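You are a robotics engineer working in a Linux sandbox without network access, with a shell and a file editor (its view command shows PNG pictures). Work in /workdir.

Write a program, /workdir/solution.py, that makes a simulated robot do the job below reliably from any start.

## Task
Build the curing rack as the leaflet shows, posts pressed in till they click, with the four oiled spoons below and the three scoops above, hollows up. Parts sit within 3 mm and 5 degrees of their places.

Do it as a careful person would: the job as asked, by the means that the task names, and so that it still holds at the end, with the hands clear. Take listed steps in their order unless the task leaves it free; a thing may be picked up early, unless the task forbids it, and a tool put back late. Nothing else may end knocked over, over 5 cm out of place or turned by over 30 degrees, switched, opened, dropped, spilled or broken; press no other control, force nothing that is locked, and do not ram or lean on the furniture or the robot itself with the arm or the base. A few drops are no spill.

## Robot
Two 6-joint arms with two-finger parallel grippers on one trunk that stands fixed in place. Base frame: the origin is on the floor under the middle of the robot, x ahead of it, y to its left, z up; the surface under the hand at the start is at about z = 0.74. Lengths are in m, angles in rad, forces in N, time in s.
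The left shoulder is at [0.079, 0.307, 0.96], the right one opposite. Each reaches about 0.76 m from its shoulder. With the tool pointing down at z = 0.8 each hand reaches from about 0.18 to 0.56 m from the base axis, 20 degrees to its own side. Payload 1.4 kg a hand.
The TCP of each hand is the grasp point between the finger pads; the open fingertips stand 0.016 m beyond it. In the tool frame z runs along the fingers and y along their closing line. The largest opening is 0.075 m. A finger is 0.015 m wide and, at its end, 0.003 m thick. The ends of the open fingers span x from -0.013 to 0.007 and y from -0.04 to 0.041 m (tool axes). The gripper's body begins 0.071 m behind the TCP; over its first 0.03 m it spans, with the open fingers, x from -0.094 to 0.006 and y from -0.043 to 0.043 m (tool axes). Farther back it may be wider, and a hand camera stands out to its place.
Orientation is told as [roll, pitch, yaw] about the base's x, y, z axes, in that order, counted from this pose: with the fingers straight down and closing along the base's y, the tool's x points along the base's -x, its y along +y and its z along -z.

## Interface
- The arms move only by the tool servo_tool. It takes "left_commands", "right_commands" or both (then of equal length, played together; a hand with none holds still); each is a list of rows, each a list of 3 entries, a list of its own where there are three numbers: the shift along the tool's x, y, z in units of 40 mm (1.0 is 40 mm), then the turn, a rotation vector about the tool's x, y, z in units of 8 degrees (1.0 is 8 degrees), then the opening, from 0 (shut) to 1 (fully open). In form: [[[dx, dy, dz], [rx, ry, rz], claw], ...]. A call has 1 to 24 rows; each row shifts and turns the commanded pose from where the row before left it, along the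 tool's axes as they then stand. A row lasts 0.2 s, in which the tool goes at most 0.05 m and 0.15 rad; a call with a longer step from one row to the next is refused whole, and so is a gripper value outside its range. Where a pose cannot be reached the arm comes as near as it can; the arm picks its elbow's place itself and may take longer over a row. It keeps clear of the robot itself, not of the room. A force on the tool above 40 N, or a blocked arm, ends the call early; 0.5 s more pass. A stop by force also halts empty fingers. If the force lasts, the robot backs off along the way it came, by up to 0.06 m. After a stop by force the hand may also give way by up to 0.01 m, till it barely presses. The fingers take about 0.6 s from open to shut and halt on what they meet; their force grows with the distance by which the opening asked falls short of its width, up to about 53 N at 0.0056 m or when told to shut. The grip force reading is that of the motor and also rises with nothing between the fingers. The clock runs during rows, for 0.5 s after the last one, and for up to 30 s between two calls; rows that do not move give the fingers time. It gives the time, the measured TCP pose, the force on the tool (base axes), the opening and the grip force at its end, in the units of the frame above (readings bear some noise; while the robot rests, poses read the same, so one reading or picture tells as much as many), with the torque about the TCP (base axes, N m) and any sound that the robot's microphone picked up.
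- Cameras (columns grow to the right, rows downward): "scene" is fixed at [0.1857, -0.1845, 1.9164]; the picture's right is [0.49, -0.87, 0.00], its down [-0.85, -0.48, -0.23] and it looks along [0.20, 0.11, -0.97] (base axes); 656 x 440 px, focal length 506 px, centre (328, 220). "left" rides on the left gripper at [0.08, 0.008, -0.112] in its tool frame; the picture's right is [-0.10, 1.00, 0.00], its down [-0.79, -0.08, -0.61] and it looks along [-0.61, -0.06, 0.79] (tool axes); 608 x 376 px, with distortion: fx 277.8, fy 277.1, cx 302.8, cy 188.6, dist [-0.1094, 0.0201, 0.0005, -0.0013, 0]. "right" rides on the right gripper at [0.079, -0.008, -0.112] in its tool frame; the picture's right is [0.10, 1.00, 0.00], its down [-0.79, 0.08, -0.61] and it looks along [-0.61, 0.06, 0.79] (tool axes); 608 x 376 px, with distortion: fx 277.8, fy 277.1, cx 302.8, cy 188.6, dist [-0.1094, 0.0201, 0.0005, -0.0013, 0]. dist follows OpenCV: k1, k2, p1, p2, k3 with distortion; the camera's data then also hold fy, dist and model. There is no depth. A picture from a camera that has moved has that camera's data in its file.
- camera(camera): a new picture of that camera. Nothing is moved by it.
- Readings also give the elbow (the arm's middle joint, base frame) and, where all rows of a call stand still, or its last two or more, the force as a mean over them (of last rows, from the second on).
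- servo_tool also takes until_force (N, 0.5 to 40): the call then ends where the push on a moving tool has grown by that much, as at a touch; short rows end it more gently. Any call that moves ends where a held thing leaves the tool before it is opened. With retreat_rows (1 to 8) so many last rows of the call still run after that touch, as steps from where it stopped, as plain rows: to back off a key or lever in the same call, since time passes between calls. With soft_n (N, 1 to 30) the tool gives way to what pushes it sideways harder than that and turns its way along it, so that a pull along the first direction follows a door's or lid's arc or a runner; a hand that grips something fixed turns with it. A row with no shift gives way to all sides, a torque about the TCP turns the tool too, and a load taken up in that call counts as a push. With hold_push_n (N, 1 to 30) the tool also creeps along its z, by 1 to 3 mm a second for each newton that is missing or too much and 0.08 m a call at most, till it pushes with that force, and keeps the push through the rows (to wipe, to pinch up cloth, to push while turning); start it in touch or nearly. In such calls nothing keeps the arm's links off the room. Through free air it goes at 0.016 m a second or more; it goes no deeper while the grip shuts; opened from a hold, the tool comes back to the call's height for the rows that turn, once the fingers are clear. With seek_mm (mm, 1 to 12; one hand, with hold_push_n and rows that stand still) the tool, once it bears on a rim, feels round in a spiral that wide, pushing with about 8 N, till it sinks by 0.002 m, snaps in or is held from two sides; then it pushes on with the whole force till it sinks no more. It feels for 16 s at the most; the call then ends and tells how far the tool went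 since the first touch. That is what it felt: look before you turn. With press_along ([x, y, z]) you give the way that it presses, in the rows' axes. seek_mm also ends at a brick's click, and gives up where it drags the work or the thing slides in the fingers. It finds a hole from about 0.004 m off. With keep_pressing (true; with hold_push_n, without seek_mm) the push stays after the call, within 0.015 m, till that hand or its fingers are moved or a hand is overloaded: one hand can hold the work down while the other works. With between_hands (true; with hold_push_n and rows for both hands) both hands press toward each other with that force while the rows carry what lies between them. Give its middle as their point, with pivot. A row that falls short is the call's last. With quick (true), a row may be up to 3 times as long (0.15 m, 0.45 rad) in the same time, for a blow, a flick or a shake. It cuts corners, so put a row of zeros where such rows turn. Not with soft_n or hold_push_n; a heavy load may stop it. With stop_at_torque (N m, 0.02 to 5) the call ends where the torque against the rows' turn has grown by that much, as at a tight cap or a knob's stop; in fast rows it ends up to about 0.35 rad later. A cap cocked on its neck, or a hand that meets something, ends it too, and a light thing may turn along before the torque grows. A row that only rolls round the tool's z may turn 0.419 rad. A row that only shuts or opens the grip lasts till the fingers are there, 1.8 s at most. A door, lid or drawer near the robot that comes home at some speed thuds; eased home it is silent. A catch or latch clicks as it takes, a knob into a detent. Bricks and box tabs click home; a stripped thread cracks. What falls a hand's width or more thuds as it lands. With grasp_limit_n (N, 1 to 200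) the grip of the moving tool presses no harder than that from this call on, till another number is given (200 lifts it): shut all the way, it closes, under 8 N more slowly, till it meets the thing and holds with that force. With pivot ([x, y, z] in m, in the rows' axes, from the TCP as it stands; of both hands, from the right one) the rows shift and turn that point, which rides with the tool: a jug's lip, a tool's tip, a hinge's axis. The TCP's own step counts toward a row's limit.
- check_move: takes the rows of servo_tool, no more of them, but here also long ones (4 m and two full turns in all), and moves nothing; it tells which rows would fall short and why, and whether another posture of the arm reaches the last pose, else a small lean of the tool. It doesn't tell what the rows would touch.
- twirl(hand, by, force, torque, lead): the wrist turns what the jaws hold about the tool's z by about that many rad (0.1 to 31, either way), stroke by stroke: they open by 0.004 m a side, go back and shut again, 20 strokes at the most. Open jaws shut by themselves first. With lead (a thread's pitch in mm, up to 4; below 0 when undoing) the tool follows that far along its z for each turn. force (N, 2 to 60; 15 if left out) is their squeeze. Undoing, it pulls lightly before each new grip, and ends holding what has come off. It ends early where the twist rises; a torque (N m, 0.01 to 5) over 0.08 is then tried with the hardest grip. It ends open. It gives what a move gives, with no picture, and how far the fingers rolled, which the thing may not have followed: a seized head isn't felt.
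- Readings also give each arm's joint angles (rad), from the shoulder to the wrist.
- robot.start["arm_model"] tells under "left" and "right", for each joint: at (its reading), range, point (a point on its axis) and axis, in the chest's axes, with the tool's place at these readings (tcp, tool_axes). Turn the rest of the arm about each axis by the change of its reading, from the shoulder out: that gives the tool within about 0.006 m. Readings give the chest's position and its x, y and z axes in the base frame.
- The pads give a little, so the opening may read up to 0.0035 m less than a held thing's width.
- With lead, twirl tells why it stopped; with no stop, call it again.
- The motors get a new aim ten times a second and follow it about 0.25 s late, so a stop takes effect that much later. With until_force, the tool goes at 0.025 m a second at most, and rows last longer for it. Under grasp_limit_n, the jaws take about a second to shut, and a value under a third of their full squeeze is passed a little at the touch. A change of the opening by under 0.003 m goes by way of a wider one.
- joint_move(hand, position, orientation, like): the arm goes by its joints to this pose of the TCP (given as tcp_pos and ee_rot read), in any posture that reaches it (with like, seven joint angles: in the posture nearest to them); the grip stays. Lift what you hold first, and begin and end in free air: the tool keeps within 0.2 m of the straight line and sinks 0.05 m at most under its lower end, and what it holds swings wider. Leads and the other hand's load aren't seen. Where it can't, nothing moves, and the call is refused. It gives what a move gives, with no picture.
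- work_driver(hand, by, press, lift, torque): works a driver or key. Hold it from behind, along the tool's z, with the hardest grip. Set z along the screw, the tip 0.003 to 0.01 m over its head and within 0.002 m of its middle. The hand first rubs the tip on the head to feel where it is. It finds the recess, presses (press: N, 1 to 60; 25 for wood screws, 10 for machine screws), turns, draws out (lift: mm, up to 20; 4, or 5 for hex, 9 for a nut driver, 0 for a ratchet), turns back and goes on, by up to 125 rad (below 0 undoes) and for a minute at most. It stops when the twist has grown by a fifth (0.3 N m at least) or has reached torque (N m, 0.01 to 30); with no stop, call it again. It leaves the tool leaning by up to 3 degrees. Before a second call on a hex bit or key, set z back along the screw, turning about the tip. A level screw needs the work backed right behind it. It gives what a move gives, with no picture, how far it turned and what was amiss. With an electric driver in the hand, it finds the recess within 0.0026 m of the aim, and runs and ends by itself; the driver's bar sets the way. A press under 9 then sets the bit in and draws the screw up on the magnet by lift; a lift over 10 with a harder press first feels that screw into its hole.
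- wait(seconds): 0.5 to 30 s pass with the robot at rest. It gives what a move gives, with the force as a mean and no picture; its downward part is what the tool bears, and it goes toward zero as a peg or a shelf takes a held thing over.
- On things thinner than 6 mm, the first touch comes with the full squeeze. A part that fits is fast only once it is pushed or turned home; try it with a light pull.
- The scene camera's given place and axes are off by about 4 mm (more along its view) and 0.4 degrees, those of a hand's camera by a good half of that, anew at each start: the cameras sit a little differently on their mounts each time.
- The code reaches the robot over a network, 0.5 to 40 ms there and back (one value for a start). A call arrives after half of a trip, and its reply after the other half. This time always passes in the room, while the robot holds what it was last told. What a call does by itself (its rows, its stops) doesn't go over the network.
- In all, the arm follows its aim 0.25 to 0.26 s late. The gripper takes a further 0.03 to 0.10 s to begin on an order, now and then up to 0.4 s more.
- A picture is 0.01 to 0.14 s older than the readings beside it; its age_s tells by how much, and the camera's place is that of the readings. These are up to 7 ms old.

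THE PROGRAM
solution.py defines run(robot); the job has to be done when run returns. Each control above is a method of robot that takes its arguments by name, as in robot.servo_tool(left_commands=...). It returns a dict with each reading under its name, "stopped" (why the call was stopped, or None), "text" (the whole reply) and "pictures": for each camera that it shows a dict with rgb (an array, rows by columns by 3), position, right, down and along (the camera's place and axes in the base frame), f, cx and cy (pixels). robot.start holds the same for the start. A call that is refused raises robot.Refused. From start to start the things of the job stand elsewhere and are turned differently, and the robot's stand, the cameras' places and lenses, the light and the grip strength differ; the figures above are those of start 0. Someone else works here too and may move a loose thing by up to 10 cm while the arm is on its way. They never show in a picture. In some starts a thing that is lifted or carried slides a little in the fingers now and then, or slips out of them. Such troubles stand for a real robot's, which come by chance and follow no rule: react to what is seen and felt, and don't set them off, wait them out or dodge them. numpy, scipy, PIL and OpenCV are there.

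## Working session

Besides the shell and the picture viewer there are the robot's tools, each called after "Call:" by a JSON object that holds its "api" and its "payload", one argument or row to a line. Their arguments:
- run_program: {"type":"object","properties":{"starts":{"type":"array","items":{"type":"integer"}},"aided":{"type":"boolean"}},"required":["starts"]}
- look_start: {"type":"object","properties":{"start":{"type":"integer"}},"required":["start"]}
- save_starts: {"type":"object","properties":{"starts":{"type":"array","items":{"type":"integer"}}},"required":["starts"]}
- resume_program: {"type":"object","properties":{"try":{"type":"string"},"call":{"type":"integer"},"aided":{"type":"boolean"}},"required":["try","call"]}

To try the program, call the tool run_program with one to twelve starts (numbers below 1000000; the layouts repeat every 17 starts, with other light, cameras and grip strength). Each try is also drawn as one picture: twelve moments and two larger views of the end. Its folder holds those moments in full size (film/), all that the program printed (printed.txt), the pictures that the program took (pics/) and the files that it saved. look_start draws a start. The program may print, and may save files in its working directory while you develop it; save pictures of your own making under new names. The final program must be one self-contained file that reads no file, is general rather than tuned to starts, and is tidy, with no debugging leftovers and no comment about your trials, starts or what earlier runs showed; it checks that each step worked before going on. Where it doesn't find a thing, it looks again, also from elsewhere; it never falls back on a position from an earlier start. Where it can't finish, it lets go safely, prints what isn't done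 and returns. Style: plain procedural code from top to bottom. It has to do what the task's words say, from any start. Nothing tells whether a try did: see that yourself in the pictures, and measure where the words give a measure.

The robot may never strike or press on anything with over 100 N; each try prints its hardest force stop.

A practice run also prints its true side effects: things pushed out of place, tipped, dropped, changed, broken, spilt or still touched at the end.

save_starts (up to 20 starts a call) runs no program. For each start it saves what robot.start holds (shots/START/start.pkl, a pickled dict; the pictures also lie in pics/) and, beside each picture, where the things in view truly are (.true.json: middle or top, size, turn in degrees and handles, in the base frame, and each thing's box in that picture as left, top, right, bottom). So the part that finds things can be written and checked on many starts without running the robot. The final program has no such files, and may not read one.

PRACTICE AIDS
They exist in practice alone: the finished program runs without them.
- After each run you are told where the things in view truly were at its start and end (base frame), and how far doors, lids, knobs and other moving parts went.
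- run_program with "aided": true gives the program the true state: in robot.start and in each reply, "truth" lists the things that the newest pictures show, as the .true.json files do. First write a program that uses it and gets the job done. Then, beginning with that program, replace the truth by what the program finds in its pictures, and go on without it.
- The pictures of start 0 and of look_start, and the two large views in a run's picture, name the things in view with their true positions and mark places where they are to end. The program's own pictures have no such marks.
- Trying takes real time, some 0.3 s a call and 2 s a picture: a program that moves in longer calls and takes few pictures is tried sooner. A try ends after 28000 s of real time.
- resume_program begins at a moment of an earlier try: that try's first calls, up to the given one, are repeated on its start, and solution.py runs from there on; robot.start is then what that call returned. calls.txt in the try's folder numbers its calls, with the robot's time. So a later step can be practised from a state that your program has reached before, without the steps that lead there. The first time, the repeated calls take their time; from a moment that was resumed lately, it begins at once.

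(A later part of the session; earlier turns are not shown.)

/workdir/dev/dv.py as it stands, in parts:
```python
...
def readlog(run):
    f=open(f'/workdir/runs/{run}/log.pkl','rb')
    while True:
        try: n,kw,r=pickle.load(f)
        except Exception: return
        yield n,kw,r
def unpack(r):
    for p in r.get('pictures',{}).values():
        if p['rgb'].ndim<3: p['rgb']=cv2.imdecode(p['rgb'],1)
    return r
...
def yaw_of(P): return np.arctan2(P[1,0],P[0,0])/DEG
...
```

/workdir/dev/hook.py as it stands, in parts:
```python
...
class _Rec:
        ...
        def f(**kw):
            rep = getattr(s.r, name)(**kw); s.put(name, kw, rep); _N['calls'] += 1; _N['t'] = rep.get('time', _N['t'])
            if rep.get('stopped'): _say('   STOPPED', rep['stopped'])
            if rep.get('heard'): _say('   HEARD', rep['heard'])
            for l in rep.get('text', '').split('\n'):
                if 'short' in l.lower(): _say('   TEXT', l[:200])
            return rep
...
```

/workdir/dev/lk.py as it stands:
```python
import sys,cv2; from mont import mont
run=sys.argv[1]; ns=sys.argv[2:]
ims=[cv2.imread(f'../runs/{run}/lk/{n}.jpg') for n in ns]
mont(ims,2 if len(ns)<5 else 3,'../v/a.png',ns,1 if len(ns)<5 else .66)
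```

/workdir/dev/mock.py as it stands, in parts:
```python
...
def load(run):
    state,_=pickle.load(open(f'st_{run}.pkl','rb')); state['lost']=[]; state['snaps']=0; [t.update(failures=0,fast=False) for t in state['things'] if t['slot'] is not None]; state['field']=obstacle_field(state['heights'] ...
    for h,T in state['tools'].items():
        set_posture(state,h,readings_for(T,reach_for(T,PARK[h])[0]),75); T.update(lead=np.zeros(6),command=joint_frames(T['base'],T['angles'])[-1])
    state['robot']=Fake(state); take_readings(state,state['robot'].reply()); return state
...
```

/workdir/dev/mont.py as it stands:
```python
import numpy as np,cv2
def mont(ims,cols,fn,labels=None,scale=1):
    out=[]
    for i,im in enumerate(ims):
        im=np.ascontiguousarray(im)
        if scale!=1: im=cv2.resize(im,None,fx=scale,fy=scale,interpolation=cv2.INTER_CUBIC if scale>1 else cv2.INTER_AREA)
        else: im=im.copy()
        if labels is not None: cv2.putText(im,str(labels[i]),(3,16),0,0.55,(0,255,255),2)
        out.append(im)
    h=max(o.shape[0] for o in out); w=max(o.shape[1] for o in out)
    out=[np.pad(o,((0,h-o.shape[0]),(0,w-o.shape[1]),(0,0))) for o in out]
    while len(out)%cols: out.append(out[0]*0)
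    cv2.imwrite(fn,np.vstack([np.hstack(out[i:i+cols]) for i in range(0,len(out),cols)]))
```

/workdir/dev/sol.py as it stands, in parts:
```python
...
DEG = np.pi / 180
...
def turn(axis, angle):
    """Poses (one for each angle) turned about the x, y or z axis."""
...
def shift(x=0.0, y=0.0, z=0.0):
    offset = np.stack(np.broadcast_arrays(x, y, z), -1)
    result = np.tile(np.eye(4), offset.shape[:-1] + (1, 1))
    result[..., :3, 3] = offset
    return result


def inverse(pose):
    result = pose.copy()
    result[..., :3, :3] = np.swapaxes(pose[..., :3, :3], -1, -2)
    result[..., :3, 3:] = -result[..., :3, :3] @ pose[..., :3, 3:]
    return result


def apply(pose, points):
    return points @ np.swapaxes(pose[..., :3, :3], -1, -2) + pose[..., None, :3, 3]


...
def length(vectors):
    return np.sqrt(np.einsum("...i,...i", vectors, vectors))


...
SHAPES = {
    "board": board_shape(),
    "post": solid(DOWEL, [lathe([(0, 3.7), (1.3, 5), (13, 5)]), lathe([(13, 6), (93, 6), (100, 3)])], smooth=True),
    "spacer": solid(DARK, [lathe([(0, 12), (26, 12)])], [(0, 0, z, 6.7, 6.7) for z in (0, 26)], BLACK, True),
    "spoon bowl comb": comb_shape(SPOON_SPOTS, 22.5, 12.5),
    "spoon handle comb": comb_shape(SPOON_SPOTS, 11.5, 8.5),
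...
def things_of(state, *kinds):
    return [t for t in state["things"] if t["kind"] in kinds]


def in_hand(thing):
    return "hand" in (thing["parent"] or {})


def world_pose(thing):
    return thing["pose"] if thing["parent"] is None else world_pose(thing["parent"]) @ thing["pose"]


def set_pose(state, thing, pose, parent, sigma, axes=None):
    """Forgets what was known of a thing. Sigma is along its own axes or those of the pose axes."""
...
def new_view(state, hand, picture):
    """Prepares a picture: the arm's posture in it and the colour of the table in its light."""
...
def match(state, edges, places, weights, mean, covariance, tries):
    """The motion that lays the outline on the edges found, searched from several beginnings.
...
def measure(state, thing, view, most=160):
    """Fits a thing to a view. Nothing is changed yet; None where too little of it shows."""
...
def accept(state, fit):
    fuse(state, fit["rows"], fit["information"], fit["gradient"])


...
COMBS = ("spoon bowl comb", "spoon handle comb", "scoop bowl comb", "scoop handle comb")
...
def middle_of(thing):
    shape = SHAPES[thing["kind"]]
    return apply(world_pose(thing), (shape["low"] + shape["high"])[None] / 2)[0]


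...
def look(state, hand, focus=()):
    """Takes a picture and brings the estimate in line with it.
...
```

View /workdir/v/a.png

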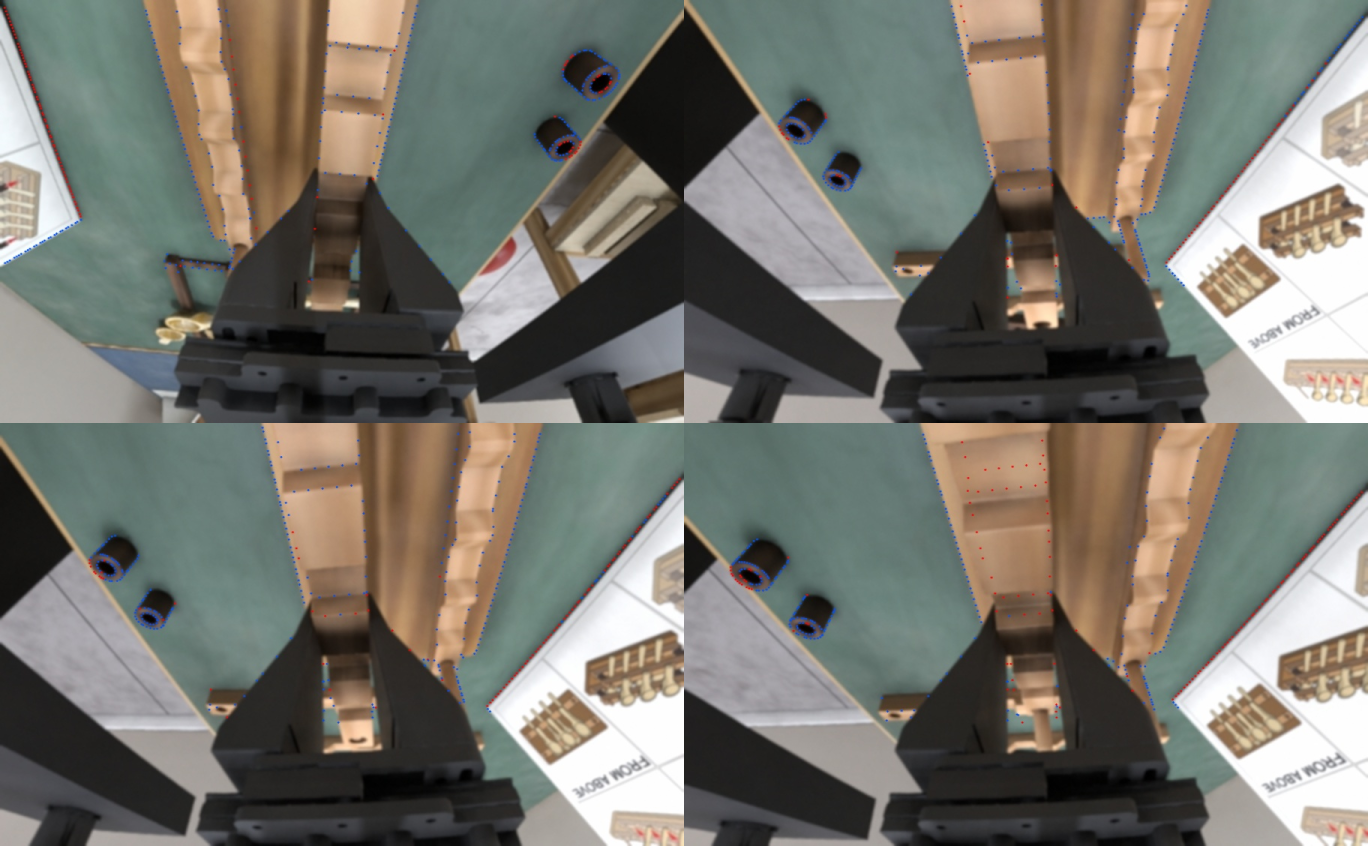

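```bash
cd /workdir/dev; cat > pst.py <<'E'
from dv import *
import re,os
def rel(B,P): return inverse(B)@P
for run in sys.argv[1:]:
    ev={}
    for l in open(f'../runs/{run}/trace.txt'):
        m=re.match(r'\[(\d+) \d+s\] +put True (spoon|scoop) board \[([^\]]*)\]',l)
        if m: ev[int(m[1])]=(m[2],np.array(m[3].split(),float))
    out=[]
    for i,(n,kw,r) in enumerate(readlog(run)):
        if i in ev and 'truth' in r:
            kind,g=ev[i]; T=r['truth']; b=[t for t in T if t['name']=='drip board']
            if not b: continue
            nxt=min(int(f[:-4]) for f in os.listdir(f'../runs/{run}/lk') if f.endswith('pkl') and int(f[:-4])>i)
            st=pickle.load(open(f'../runs/{run}/lk/{nxt}.pkl','rb'))[0]; Be=st['board']['pose']
            th=min(things_of(st,kind),key=lambda t:length(world_pose(t)[:3,3]-apply(Be,g[None])[0])); e=rel(Be,world_pose(th))
            B=shift(*np.array(b[0]['centre'])*1000-[0,0,749])@turn(2,(b[0]['yaw']%180-180)*DEG)
            c=[apply(inverse(B),(np.array(t['centre'])*1000-[0,0,740])[None])[0] for t in T if t['name']=='oiled '+kind]
            mid=(SHAPES[kind]['low']+SHAPES[kind]['high'])/2; G=g+[0,0,mid[2]]
            c=min(c,key=lambda p:length(p-G))-G; em=apply(e,mid[None])[0]-G
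            out.append(f"{i}{kind[1]} T{c[0]:.0f},{c[1]:.1f},{c[2]:.0f} E{em[0]:.1f},{em[1]:.1f},{em[2]:.1f}")
    print(run[-2:],' | '.join(out))
E
python3 pst.py 010_start52 010_start54 010_start60 010_start61 010_start53 010_start57
```

```text
52 296p T-1,-0.5,0 E-0.5,-0.3,0.3 | 324p T0,0.5,0 E-0.3,0.7,0.6 | 348p T-1,-0.5,0 E-1.2,-0.2,0.1 | 369p T0,1.5,0 E0.1,1.1,0.2 | 620c T-1,-0.5,0 E-1.2,0.1,0.8 | 657c T2,2.5,0 E1.9,3.2,0.2 | 680c T0,0.5,0 E0.5,0.8,0.2 | 706c T-1,1.5,0 E-0.4,1.4,0.6
54 266p T2,-1.3,0 E0.4,-0.9,0.1 | 289p T2,0.7,0 E0.9,0.8,0.1 | 315p T1,0.4,0 E0.7,0.4,0.4 | 346p T-0,-1.8,0 E-1.2,-1.6,0.6 | 549c T-0,3.6,0 E-0.1,1.5,1.6 | 578c T-0,2.5,0 E-0.4,0.9,1.3 | 603c T0,0.7,0 E0.9,-0.2,1.0 | 630c T-1,1.4,0 E-0.9,0.9,0.5 | 658c T0,2.6,0 E-0.3,2.8,1.1 | 689c T1,2.7,0 E0.8,1.1,1.2 | 718c T1,1.7,0 E1.4,2.0,0.4
60 277p T2,1.5,0 E0.8,0.8,0.1 | 302p T-1,-0.5,0 E-1.7,-1.0,0.4 | 325p T-1,-1.5,0 E-1.3,-1.5,0.5 | 351p T0,1.5,0 E-0.2,0.5,0.4 | 373p T0,1.5,0 E-1.0,0.7,0.6 | 635c T-2,1.5,0 E-1.6,-0.7,0.2 | 659c T0,1.5,0 E-0.2,-0.6,0.5 | 688c T0,3.5,0 E0.1,0.5,1.1 | 718c T-2,0.5,0 E-2.0,-1.1,1.3 | 745c T0,2.5,0 E0.5,-0.1,1.3
61 341p T-1,0.6,0 E-0.4,0.4,0.4 | 364p T0,0.2,0 E0.1,0.2,0.3 | 387p T0,1.8,0 E-0.2,0.7,0.8 | 411p T-1,-0.5,0 E-0.8,-0.9,0.3 | 639c T1,2.0,0 E1.2,2.2,0.9 | 662c T-0,2.1,0 E-0.2,1.2,1.1 | 689c T-0,5.5,0 E0.2,1.2,2.6 | 713c T-2,3.6,0 E-0.8,1.9,1.5 | 744c T-1,2.6,0 E-0.3,2.0,0.4 | 765c T-0,3.0,0 E0.5,2.3,0.1 | 789c T-2,1.0,0 E-1.0,1.0,0.1 | 812c T-0,0.1,0 E0.4,-1.1,1.2 | 841c T-0,0.5,0 E0.4,-0.8,0.7
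53 359p T0,0.5,0 E-0.6,0.8,-0.4 | 394p T1,0.5,0 E0.4,0.4,0.1 | 415p T0,1.5,0 E-0.3,1.2,0.4 | 459p T-2,-1.5,0 E-1.2,-2.5,0.6 | 486p T1,3.5,0 E1.0,0.8,-0.0 | 514p T0,1.5,0 E0.5,1.5,-0.3
57 547p T1,-0.5,0 E0.0,-0.6,0.5 | 576p T2,2.9,0 E0.4,2.1,1.0 | 605p T1,0.8,0 E-0.3,-0.1,0.7 | 631p T-0,-0.8,0 E-1.0,-1.2,0.5 | 654p T1,0.6,0 E-0.2,-0.2,0.4
```

```bash
cd /workdir/dev; sed -n 1,40p dv.py | cut -c1-200; ls -la sol.py
```

```text
import os; os.environ['OMP_NUM_THREADS']='1'; os.environ['OPENBLAS_NUM_THREADS']='1'
import pickle,numpy as np,cv2,time,types,sys
import sol; from sol import *
from mont import mont
np.set_printoptions(precision=2,suppress=True,linewidth=200)
NAMES={'drip board':'board','oiled spoon':'spoon','oiled scoop':'scoop','rack post':'post'}
def true_pose(t):
    k=NAMES.get(t['name'],t['name']); c=np.array(t['centre'])*1000
    return k,shift(c[0],c[1],c[2]-740)@turn(2,t['yaw']*DEG)@shift(0,0,-t['size'][2]*500)
def draw(state,view,things=None,scale=2,fits=()):
    im=cv2.resize(view['rgb'].clip(0,255).astype('u1')[:,:,::-1],None,fx=scale,fy=scale,interpolation=cv2.INTER_CUBIC)
    sc=stage(state,view); cam=view['pose'] if 'pose' in view and things=='fixed' else world_pose(state['tools'][view['hand']]['camera'])
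    for i,(t,_) in enumerate(sc):
        e=outline(sc,i,view,cam,200)
        if e is None: continue
        pl,w=edge_peaks(view,e,3); s=(w*np.exp(-.5*(pl/.8)**2)).max(1)
        for p,k in zip(e['pixels'],s):
            cv2.circle(im,tuple(int(x) for x in np.round(((p+.5)*scale-.5)*8)),6,(255,80,0) if k>.4 else (0,0,255),-1,cv2.LINE_AA,3)
    return im
def old(name):
    L=pickle.load(open(f'/workdir/runs/{name}/log.pkl','rb')); C=[l for l in L if l['tag']=='cal']
    st=dict(C[0]['read']); f={h:[l for l in C if l['cam']==h][0] for h in SIDE}
    st['pictures']={h:f[h]['pic'] for h in SIDE}
    for h in SIDE:
        for k in('_tcp_pos','_ee_rot'): st[h+k]=f[h]['read'][h+k]
    T={}
    for l in L:
        for t in l['truth']: T[(t['name'],tuple(t['centre']))]=t
    return L,C,new_state(types.SimpleNamespace(start=st)),list(T.values())
import json,glob
def readlog(run):
    f=open(f'/workdir/runs/{run}/log.pkl','rb')
    while True:
        try: n,kw,r=pickle.load(f)
        except Exception: return
        yield n,kw,r
def unpack(r):
    for p in r.get('pictures',{}).values():
        if p['rgb'].ndim<3: p['rgb']=cv2.imdecode(p['rgb'],1)
    return r
-rw-r--r-- 1 agent agent 102047 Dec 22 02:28 sol.py
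```

```bash
cd /workdir/dev; cat > bias.py <<'E'
from dv import *
for run in sys.argv[1:]:
    R=[]
    for i,(n,kw,r) in enumerate(readlog(run)):
        f=f'../runs/{run}/lk/{i+0}.pkl'
        if n!='camera' or not os.path.exists(f): continue
        st,hand,focus=pickle.load(open(f,'rb'))
        ths=[t for t in things_of(st,'spoon','scoop') if t['parent'] is st['board']]
        if not ths: continue
        view=new_view(st,hand,unpack(r)['pictures'][hand]); T=st['tools'][hand]
        fit=measure(st,st['board'],view)
        if not fit or fit['support']<.6: continue
        accept(st,fit)
        for c in things_of(st,*COMBS):
            if c['parent'] is st['board']:
                fit=measure(st,c,view)
                if fit and fit['support']>.6: accept(st,fit)
        for t in ths:
            z={'spoon':32,'scoop':80}[t['kind']]
            P=shift(*t['pose'][:2,3],z)@turn(2,yaw_of(t['pose'])*DEG); keep=t['pose'],st['covariance'].copy()
            set_pose(st,t,st['board']['pose']@P,st['board'],np.array([3,3,3,.5*DEG,.1*DEG,1*DEG]))
            fit=measure(st,t,view); eye=world_pose(T['camera'])[:3,3]; m=middle_of(t)
            if fit and fit['support']>.6 and fit['shown']>250: R.append((t['kind']=='scoop',length(eye-m),fit['twist'][2],fit['twist'][2]/(eye-m)[2]*100,T['held'] is None))
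            t['pose'],st['covariance']=keep
    R=np.array(R); s=run[-2:]
    for k in (0,1):
        for lo,hi in((0,150),(150,220),(220,500)):
            x=R[(R[:,0]==k)&(R[:,1]>lo)&(R[:,1]<=hi)]
            if len(x): s+=f" {'pc'[k]}{lo}: n{len(x)} z{x[:,2].mean():.1f}±{x[:,2].std():.1f} {x[:,3].mean():.1f}%"
    print(s,flush=True)
E
(python3 bias.py 010_start52 010_start54 & python3 bias.py 010_start60 010_start61; wait)
```

```text
60 p0: n17 z0.2±0.4 0.1% p150: n36 z-0.5±0.4 -0.3% p220: n55 z-0.6±0.6 -0.3% c220: n11 z-0.9±0.7 -0.4%
52 p150: n34 z-0.3±0.4 -0.2% p220: n52 z-0.6±0.6 -0.3% c220: n2 z-1.8±0.5 -0.6%
54 p150: n30 z-0.5±0.5 -0.4% p220: n57 z-0.7±0.6 -0.4% c150: n3 z-0.2±0.3 -0.3% c220: n13 z-1.0±0.6 -0.5%
61 p0: n4 z-0.0±0.1 -0.0% p150: n38 z-0.3±0.4 -0.2% p220: n53 z-0.5±0.5 -0.2% c150: n12 z-0.5±0.4 -0.4% c220: n5 z-0.8±0.2 -0.5%
```

```bash
cd /workdir/dev; cat > held.py <<'E'
from dv import *
for run in sys.argv[1:]:
    out=[];cur=[]
    fs=sorted(int(f[:-4]) for f in os.listdir(f'../runs/{run}/lk') if f.endswith('pkl'))
    for i,(n,kw,r) in enumerate(readlog(run)):
        if n!='camera' or i not in fs[:-1] or 'truth' not in r: continue
        st,hand,focus=pickle.load(open(f'../runs/{run}/lk/{fs[fs.index(i)+1]}.pkl','rb'))
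        s0,h0,f0=pickle.load(open(f'../runs/{run}/lk/{i}.pkl','rb'))
        if not f0 or f0[0]['kind']!='scoop' or len(f0)>2:
            if cur: out.append(' '.join(cur)); cur=[]
            continue
        t=f0[0]; view=new_view(s0,h0,unpack(r)['pictures'][h0]); sol.photograph=lambda *a:view; look(s0,h0,f0)
        b=[x for x in r['truth'] if x['name']=='drip board']
        if not b or len(f0)<2: continue
        B=shift(*np.array(b[0]['centre'])*1000-[0,0,749])@turn(2,(b[0]['yaw']%180-180)*DEG); e=apply(inverse(s0['board']['pose']),middle_of(t)[None])[0]
        c=min([apply(inverse(B),(np.array(x['centre'])*1000-[0,0,740])[None])[0] for x in r['truth'] if x['name']=='oiled scoop'],key=lambda p:length(p-e))
        cur.append(f"{'H' if in_hand(t) else 'R'}{c[1]-9.5:.1f}/{(c-e)[1]:.1f},{(c-e)[2]:.1f}"+('' if in_hand(t) else ' |'))
    print(run[-2:],' '.join(out+cur),flush=True)
E
(python3 held.py 010_start52 010_start54 & python3 held.py 010_start60 010_start61; wait); python3 lk.py 010_start61 682 684 686 689 2>/dev/null || ls ../runs/010_start61/lk | grep "^6[78].*jpg" | tr '\n' ' '
```

```text
52 H1.5/-0.4,-0.2 H-1.5/-0.3,0.2 H1.5/0.7,-0.3 H-0.5/-0.3,-0.5 R-0.5/-0.6,-0.8 | H-2.5/-0.1,0.0 H1.5/-0.4,-0.5 H1.5/-0.1,-0.8 H-1.5/-0.1,-0.8 H2.5/-0.3,-0.3 R2.5/-0.7,-0.2 | H-1.5/-0.5,0.2 H-0.5/0.1,0.4 H0.5/0.4,0.4 R0.5/-0.3,-0.2 | H-0.5/0.8,-0.2 H0.5/0.9,-0.7 H1.5/0.9,-0.5 R1.5/0.1,-0.6 |
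60 H2.5/0.8,0.6 H1.5/1.3,0.7 H0.5/0.5,1.1 R1.5/2.2,-0.2 | H1.5/0.6,0.5 H1.5/1.8,-0.2 H1.5/1.8,0.1 R1.5/2.1,-0.5 | H-0.5/0.2,0.5 H0.5/1.0,0.4 H1.5/2.0,-0.6 H1.5/1.7,0.2 H2.5/2.1,-0.1 R3.5/3.0,-1.1 | H1.5/0.9,0.7 H1.5/1.7,-0.0 H0.5/1.9,-0.5 R0.5/1.6,-1.3 | H3.5/2.3,0.0 H3.5/2.8,-0.7 H2.5/3.4,-0.2 R2.5/2.6,-1.3 |
54 H0.0/1.0,-0.1 H2.6/2.2,-0.5 H1.5/1.3,-0.7 R3.6/2.2,-1.6 | H1.8/1.7,-1.2 H0.7/1.7,-0.4 H0.4/1.4,-0.5 H1.5/1.5,-0.7 H2.5/2.1,-0.9 R2.5/1.6,-1.3 | H2.5/1.2,-0.5 H0.7/1.0,-0.3 H0.7/1.1,0.4 R0.7/0.8,-1.0 | H-1.3/-0.4,0.7 H0.7/0.1,0.4 H0.5/-0.5,0.9 R1.4/0.6,-0.5 | H1.6/1.4,-1.2 H1.4/1.6,-0.7 H2.6/1.4,-1.5 R2.6/-0.2,-1.1 | H0.6/0.8,0.1 H-0.5/0.7,-0.4 H2.8/0.6,0.5 H0.6/0.8,-0.0 H1.6/1.1,-0.3 R2.7/1.5,-1.2 | H0.4/-0.4,0.1 H0.4/-0.0,0.6 H1.7/0.5,0.3 R1.7/-0.4,-0.4 |
61 H-2.0/-0.1,-0.4 H1.0/0.1,-0.5 H1.0/0.2,-0.1 H0.1/1.0,-0.7 H2.0/0.3,-0.1 R2.0/-0.2,-0.9 | H0.2/0.7,-0.5 H1.1/0.5,-0.4 H1.1/0.9,-0.4 R2.1/0.9,-1.1 | H4.5/5.0,-0.3 H5.5/5.2,-0.4 H5.5/5.2,-0.5 R5.5/4.3,-2.6 | H3.6/3.4,-1.8 H3.5/3.3,-2.1 H2.6/3.1,-2.4 R3.6/1.8,-1.5 | H2.6/0.8,0.4 H-0.4/1.0,-0.3 H1.6/1.0,-0.1 H2.6/1.3,-0.3 R2.6/0.6,-0.4 | H-0.1/0.6,0.2 H-1.0/-0.2,0.1 H3.0/0.8,0.2 R3.0/0.7,-0.1 | H1.0/0.1,0.2 H0.1/0.2,-0.6 H1.0/0.6,0.0 R1.0/0.1,-0.1 | H1.1/0.9,0.3 H1.1/1.5,-0.4 H0.1/1.8,0.1 R0.1/1.1,-1.2 | H-0.5/-0.4,0.9 H0.5/0.3,0.6 H0.6/0.4,0.8 H0.5/1.1,0.1 R0.5/1.3,-0.7 |
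675.jpg 678.jpg 683.jpg 685.jpg 689.jpg 
```

```bash
cd /workdir; ls; ls src dev; wc src/*; cat build.sh; cat src/10_head.py src/20_shapes.py
```

```text
build.sh
dev
pics
runs
shots
solution.py
src
start0
v
dev:
40_old.txt
D_005_start1.pkl
D_005_start10.pkl
D_005_start18.pkl
D_005_start3.pkl
J.pkl
__pycache__
an2.py
armfit.py
bench.py
bf.pkl
bfit.py
bias.py
cst.py
dbg.py
dv.py
ed.py
exp1.py
exp2.py
ffit.py
g_005_start1.pkl
g_005_start10.pkl
g_005_start18.pkl
g_005_start3.pkl
gauge.py
geo.py
held.py
hook.py
hook_x.py
jl.py
kin.py
lag.py
lib0.py
lk.py
m2.py
m3.py
mock.py
mont.py
o.txt
o1.txt
ortho.py
ov.py
p1.py
plot.py
prep.py
prof
pst.py
sfit.py
sfm.py
sfm_005_start1.pkl
sfm_005_start10.pkl
sfm_005_start18.pkl
sfm_005_start3.pkl
slips.py
sol.py
spfit.py
src_v1
st_006_start34.pkl
st_006_start35.pkl
st_006_start36.pkl
st_006_start37.pkl
st_006_start38.pkl
st_006_start39.pkl
st_006_start40.pkl
st_006_start41.pkl
st_006_start42.pkl
st_007_start43.pkl
st_007_start44.pkl
st_007_start45.pkl
st_007_start46.pkl
st_007_start47.pkl
st_007_start48.pkl
st_007_start49.pkl
st_007_start50.pkl
t.py
t1.py
t10.py
t11.py
t12.py
t13.py
t14.py
t15.py
t2.py
t3.py
t4.py
t5.py
t6.py
t7.py
t8.py
t9.py
tfind.py
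tplan.py
tr.py

src:
10_head.py
20_shapes.py
30_estimate.py
40_fit.py
50_find.py
55_plan.py
60_move.py
70_watch.py
80_handle.py
90_run.py
   155    853   5870 src/10_head.py
   136    970   7101 src/20_shapes.py
   179    839   7287 src/30_estimate.py
   279   1983  15212 src/40_fit.py
   397   2396  19604 src/50_find.py
   313   2244  17099 src/55_plan.py
   180   1045   8285 src/60_move.py
   160    916   7372 src/70_watch.py
   240   1231  10668 src/80_handle.py
    74    414   3549 src/90_run.py
  2113  12891 102047 total
#!/bin/sh
# final: ./build.sh ; development: ./build.sh hook.py
cd /workdir; cat src/[0-9]*.py > dev/sol.py; cp dev/sol.py solution.py; [ -n "$1" ] && cat dev/$1 >> solution.py; true
"""Builds the curing rack: posts, spoon combs, spoons, spacers, scoop combs, scoops.

Lengths are in mm and the table top is z = 0. The outlines of the known parts are fitted to
the pictures of the hand cameras. One Gaussian estimate holds the poses of all things together
with the errors of both arms, so every picture also calibrates the arm that took it. Each part
is carried to its place with a grasp that is planned against this estimate; where no single
grasp will do, the part is put down on the way and gripped anew, also by the other hand.
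"""
import cv2
import numpy as np
from scipy.linalg import block_diag
from scipy.ndimage import distance_transform_edt
from scipy.optimize import linear_sum_assignment
from scipy.spatial import ConvexHull
from scipy.spatial.transform import Rotation

DEG = np.pi / 180
TABLE_HEIGHT = 740.0
SIDE = {"left": 1, "right": -1}
OTHER = {"left": "right", "right": "left"}


# ---------------------------------------------------------------- poses

def turn(axis, angle):
    """Poses (one for each angle) turned about the x, y or z axis."""
    angle = np.asarray(angle, float)
    result = np.tile(np.eye(4), angle.shape + (1, 1))
    i, j = (axis + 1) % 3, (axis + 2) % 3
    result[..., i, i] = result[..., j, j] = np.cos(angle)
    result[..., j, i] = np.sin(angle)
    result[..., i, j] = -np.sin(angle)
    return result


def shift(x=0.0, y=0.0, z=0.0):
    offset = np.stack(np.broadcast_arrays(x, y, z), -1)
    result = np.tile(np.eye(4), offset.shape[:-1] + (1, 1))
    result[..., :3, 3] = offset
    return result


def inverse(pose):
    result = pose.copy()
    result[..., :3, :3] = np.swapaxes(pose[..., :3, :3], -1, -2)
    result[..., :3, 3:] = -result[..., :3, :3] @ pose[..., :3, 3:]
    return result


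def apply(pose, points):
    return points @ np.swapaxes(pose[..., :3, :3], -1, -2) + pose[..., None, :3, 3]


def motion(twist):
    """The pose for a shift and a rotation vector."""
    result = shift(*twist[:3])
    result[:3, :3] = cv2.Rodrigues(np.array(twist[3:], float))[0]
    return result


def twist_of(pose):
    return np.r_[pose[:3, 3], Rotation.from_matrix(pose[:3, :3]).as_rotvec()]


def adjoint(pose):
    """Expresses small motions of the frame at pose in the frame that pose is given in."""
    result = np.zeros((6, 6))
    result[:3, :3] = result[3:, 3:] = pose[:3, :3]
    x, y, z = pose[:3, 3]
    result[:3, 3:] = np.array([[0, -z, y], [z, 0, -x], [-y, x, 0]]) @ pose[:3, :3]
    return result


def length(vectors):
    return np.sqrt(np.einsum("...i,...i", vectors, vectors))


def unit(vectors):
    return vectors / (length(vectors)[..., None] + 1e-12)


def grid(*axes):
    """All combinations of the values, as one array for each axis."""
    return [a.ravel() for a in np.meshgrid(*axes, indexing="ij")]


def aim(x, y, z, yaw=0.0, tilt=0.0):
    """A tool pose: fingers down, leant forward by tilt and then turned by yaw (degrees)."""
    return shift(x, y, z) @ turn(2, yaw * DEG) @ turn(1, np.pi - tilt * DEG)


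# ---------------------------------------------------------------- the arms

JOINT_AXES = (2, 1, 1, 1, 0, 2)
LINKS = shift(*np.array([[20, 0, 0], [0, 0, 264], [-60, 0, 245], [0, 0, 74], [0, 0, 0],
                         [44, 0, 166.3]]).T)
JOINT_LOW = np.array([-2.583, -1.535, 0.45, -1.535, -1.535, -2.059])
JOINT_HIGH = np.array([2.583, 2.059, 3.054, 1.535, 1.535, 2.059])
LINK_WEIGHTS = 9.81 * np.array([0.15, 1.47, 0.98, 0.46, 0.35, 0.75])
LINK_CENTRES = np.array([[0, 0, 0], [0, 0, 130], [-50, 0, 120], [0, 0, 50], [0, 0, 20], [0, 0, 60]])
SAG = np.array([0, 0.04, 0.04, 0.33, 0.5, 0]) * DEG
BACKLASH = np.array([0, 0.04, 0, 0.1, 0.07, 0]) * DEG


def joint_frames(base, angles):
    """The frames of the six joints and then of the tool."""
    frames = []
    for i, axis in enumerate(JOINT_AXES):
        frames.append(base @ turn(axis, angles[..., i]))
        base = frames[-1] @ LINKS[i]
    return frames + [base]


def joint_angles(base, tool):
    """The joint angles for tool poses, and how far (rad) they keep inside their ranges."""
    wrist = inverse(base) @ tool @ inverse(LINKS[5])
    swing = np.arctan2(wrist[..., 1, 3], wrist[..., 0, 3])
    wrist = turn(2, -swing) @ wrist
    lean = -np.arcsin(np.clip(wrist[..., 1, 2], -1, 1))
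    pitch = np.arctan2(wrist[..., 0, 2], wrist[..., 2, 2]) % (2 * np.pi)
    rest = turn(0, -lean) @ turn(1, -pitch) @ wrist
    roll = np.arctan2(rest[..., 1, 0], rest[..., 0, 0])
    out = wrist[..., 0, 3] - 20 - 74 * np.sin(pitch)
    up = wrist[..., 2, 3] - 74 * np.cos(pitch)
    upper, fore, crook = 264, np.hypot(60, 245), np.arctan2(60, 245)
    cosine = (out ** 2 + up ** 2 - upper ** 2 - fore ** 2) / (2 * upper * fore)
    bend = np.arccos(np.clip(cosine, -1, 1))
    lift = np.arctan2(out, up) - np.arctan2(fore * np.sin(bend), upper + fore * np.cos(bend))
    angles = np.stack([swing, lift, bend + crook, pitch - lift - bend - crook, lean, roll], -1)
    slack = np.minimum(angles - JOINT_LOW, JOINT_HIGH - angles).min(-1)
    return angles, slack - np.maximum(cosine - 1, 0)


def joint_loads(angles):
    """The torques (N m) with which gravity turns the joints."""
    frames = joint_frames(np.eye(4), angles)
    centres = np.array([apply(f, c[None])[0] for f, c in zip(frames, LINK_CENTRES)])
    torques = np.zeros(6)
    for i, axis in enumerate(JOINT_AXES):
        x, y, _ = LINK_WEIGHTS[i:] @ (centres[i:] - frames[i][:3, 3])
        torques[i] = frames[i][:3, axis] @ [-y, x, 0]
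    return torques / 1000


def droop(angles):
    """How far gravity bends each joint beyond its reading."""
    loads = joint_loads(angles)
    return SAG * loads + BACKLASH * np.tanh(loads / 0.05)


def levers(frames, point):
    """How each joint moves a point that rides on the tool."""
    return np.array([np.cross(f[:3, axis], point - f[:3, 3]) for f, axis in zip(frames, JOINT_AXES)])


# ---------------------------------------------------------------- shapes

TABLE, OAK, BEECH, DOWEL, PALE, HOLLOW, DARK, HOLE, BLACK, PAPER, STEEL, UNSEEN = range(12)


def block(low, high):
    return np.stack(grid(*zip(low, high)), -1).astype(float)


def oval(x, y, z, a, b, count=20):
    angle = np.arange(count) * 2 * np.pi / count
    return np.stack([x + a * np.cos(angle), y + b * np.sin(angle), np.full(count, z)], -1)


def lathe(profile):
    return np.vstack([oval(0, 0, z, r, r, 16) for z, r in profile])


def solid(material, parts, holes=(), lining=HOLE, smooth=False, boxes=None, seams=()):
    """A shape made of convex parts; holes are (x, y, z, a, b) ovals on its level faces."""
    planes, starts, edges = [], [], []
    for corners in parts:
        hull = ConvexHull(corners)
        starts.append(sum(map(len, planes)))
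        planes.append(np.unique(hull.equations.round(5), axis=0))
        face, k = np.nonzero(hull.neighbors > np.arange(len(hull.neighbors))[:, None])
        a = corners[hull.simplices[face, (k + 1) % 3]]
        b = corners[hull.simplices[face, (k + 2) % 3]]
        n, m = hull.equations[face, :3], hull.equations[hull.neighbors[face, k], :3]
        seam = np.isin(a[:, 0], seams) & (a[:, 0] == b[:, 0])
        bend = (n * m).sum(1)
        edges.append(np.c_[a, b, n, m, bend < 0.8][(bend < 0.99999) & ~seam])
    middle = np.vstack(parts)[:, 2].mean()
    for hole in holes:
        rim = oval(*hole, 32)
        normal = np.tile([0, 0, np.sign(hole[2] - middle)], (len(rim), 1))
        edges.append(np.c_[rim, np.roll(rim, 1, 0), normal, normal, np.ones(len(rim))])
    edges = np.vstack(edges)
    along = edges[:, 3:6] - edges[:, :3]
    count = np.ceil(length(along) / 2).astype(int)
    index = np.repeat(np.arange(len(edges)), count)
    share = np.concatenate([(np.arange(n) + 0.5) / n for n in count])
    corners = np.vstack(parts)
    boxes = np.array(boxes or [(p.min(0), p.max(0)) for p in parts], float)
    planes, starts = np.vstack(planes).astype(np.float32), np.array(starts)
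    scatter = np.random.default_rng(0).uniform(corners.min(0), corners.max(0), (800, 3))
    inside = np.maximum.reduceat(scatter @ planes[:, :3].T + planes[:, 3], starts, 1).min(1) < -0.4
    return dict(material=material, lining=lining, smooth=smooth, holes=holes, corners=corners,
                planes=planes, starts=starts, low=corners.min(0), high=corners.max(0),
                parts=parts, boxes=boxes, inside=scatter[inside][:100],
                points=edges[index, :3] + share[:, None] * along[index],
                tangents=unit(along)[index], spans=(length(along) / count)[index],
                normals=edges[index, 6:12].reshape(-1, 2, 3), sharp=edges[index, 12] > 0)


def board_shape():
    rim = np.vstack([oval(x, y, z, 8, 8, 16) for x in (-134, 134) for y in (-67, 67) for z in (0, 18)])
    return solid(OAK, [rim], [(u, v, 18, 5.4, 5.4) for u, v in POST_SPOTS])


def comb_shape(notches, top, bottom):
    feet = [-137.5] + [u + s * bottom for u in notches for s in (-1, 1)] + [137.5]
    crowns = [-137.5] + [u + s * top for u in notches for s in (-1, 1)] + [137.5]
    teeth = [np.array([(x, y, z) for z, ends in ((14, feet), (22, crowns))
                       for x in ends[i:i + 2] for y in (-11, 11)], float)
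             for i in range(0, len(feet), 2)]
    holes = [(u, 0, z, 6.7, 6.7) for u in (-122, 122) for z in (0, 22)]
    return solid(BEECH, [block((-137.5, -11, 0), (137.5, 11, 14))] + teeth, holes,
                 boxes=[((-137.5, -11, 0), (137.5, 11, 22))])


def carved_shape(sections, bowl, hollow, squareness):
    """Handle sections are (x, y, half width, bottom, top), bowl slices (x, y, z, a, b)."""
    circle = oval(0, 0, 0, 1, 1, 16)[:, :2].round(6)
    across, up = (np.sign(circle) * abs(circle) ** squareness).T
    rings = [np.c_[np.full(16, x), y + w * across, (high + low + (high - low) * up) / 2]
             for x, y, w, low, high in sections]
    parts = [np.vstack(rings[:4])] + [np.vstack(pair) for pair in zip(rings[3:], rings[4:])]
    parts.append(np.vstack([oval(*level, 24) for level in bowl]))
    return solid(PALE, parts, [hollow], HOLLOW, True, seams=[s[0] for s in sections[3:]])


def rest_shape(gauge):
    rails = [block((-135, y - 7, 0), (135, y + 7, 13.5)) for y in (-gauge / 2, gauge / 2)]
    ties = [block((x - 7, 7 - gauge / 2, 0), (x + 7, gauge / 2 - 7, 5)) for x in (-125, 125)]
    return solid(DARK, rails + ties)


def finger_shape(levels, side):
    """Levels are (z, front x, back x, inner y, outer y) in the tool's axes, for the shut hand."""
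    slices = [block((front, inner, z), (back, outer, z)) * [1, side, 1]
              for z, front, back, inner, outer in levels]
    return solid(STEEL, [np.vstack(pair) for pair in zip(slices, slices[1:])])


POST_SPOTS = [(-122, 39), (122, 39), (-122, -39), (122, -39)]
SPOON_SPOTS = (-75, -25, 25, 75)
SCOOP_SPOTS = (-66, 0, 66)
BOARD_TOP = 18
POST_LENGTH = 100
POST_SEAT = 5
POST_TRAVEL = 3
HOLDER_FLOOR = 5
FINGER = [(15.4, -4.2, 5.9, 0.1, 2.4), (11.3, -7.4, 6.9, 0, 3), (3.3, -14.8, 6.9, 0, 4.5),
          (-8.7, -25.1, 6.9, 0.45, 6.4), (-22.7, -35.3, 6.9, 1.1, 11.2), (-35.7, -46.1, 6.9, 1.7, 16.9),
          (-48.7, -76, 6.9, 3, 22.3), (-60, -92, 6.9, 3.5, 27)]
SPOON = ([(-86, 0.1, 3, 3.3, 9.1), (-84, 0.1, 6.4, 1.5, 10.4), (-78, -0.1, 8.9, 0.4, 10.2),
          (-50, -1.1, 7.7, 0.4, 10), (-15, -0.7, 6, 1, 9.4), (15, 0.5, 4.3, 1, 11.3),
          (24, 0.8, 7.2, 0.4, 11.9), (36, 1, 14.9, 1.5, 11.9)],
         [(57, 0, 0, 17, 9.9), (56.8, 0, 4, 22.8, 14.7), (57.1, 0.1, 8, 26.5, 18.6), (56.9, 0.3, 12, 28.8, 20.5)],
         (56.5, 0.45, 12, 24.7, 16.6), 0.56)
SCOOP = ([(-56.8, -0.2, 5.6, 2.3, 11.7), (-55, -0.4, 7.6, 0.4, 12.1), (-50, -0.6, 9.5, 0.1, 12),
          (-35, -0.8, 9.2, 0.1, 12.2), (-22, -0.7, 7.9, 0.1, 14.2), (-10, -0.4, 6.7, 0.1, 18.1),
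          (-1, -0.2, 8.4, 0.1, 19.8), (10, 0.1, 17.2, 1, 19.9)],
         [(30, 0, 0, 14, 12.5), (29.6, 0, 6, 20.8, 17), (29.9, 0, 13, 24.8, 21.8), (29.9, 0.2, 20, 27.1, 24.7)],
         (29.7, 0.1, 20, 22.7, 20.1), 0.46)
SHAPES = {
    "board": board_shape(),
    "post": solid(DOWEL, [lathe([(0, 3.7), (1.3, 5), (13, 5)]), lathe([(13, 6), (93, 6), (100, 3)])], smooth=True),
    "spacer": solid(DARK, [lathe([(0, 12), (26, 12)])], [(0, 0, z, 6.7, 6.7) for z in (0, 26)], BLACK, True),
    "spoon bowl comb": comb_shape(SPOON_SPOTS, 22.5, 12.5),
    "spoon handle comb": comb_shape(SPOON_SPOTS, 11.5, 8.5),
    "scoop bowl comb": comb_shape(SCOOP_SPOTS, 22.5, 12.5),
    "scoop handle comb": comb_shape(SCOOP_SPOTS, 13.7, 10.7),
    "spoon": carved_shape(*SPOON),
    "scoop": carved_shape(*SCOOP),
    "spoon rest": rest_shape(107),
    "scoop rest": rest_shape(71),
    "holder": solid(DARK, [block((-100, -20, 0), (100, 20, 18))]),
    "leaflet": solid(PAPER, [block((-210, 0, -1), (210, 300, 0))], boxes=[((-215, -5, -150), (215, 305, 2))]),
    "finger+": finger_shape(FINGER, 1),
    "finger-": finger_shape(FINGER, -1),
    "palm": solid(UNSEEN, [block((-95, -70, -100), (9, 70, -57))], boxes=[((-95, -50, -260), (105, 50, -57))]),
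}
```

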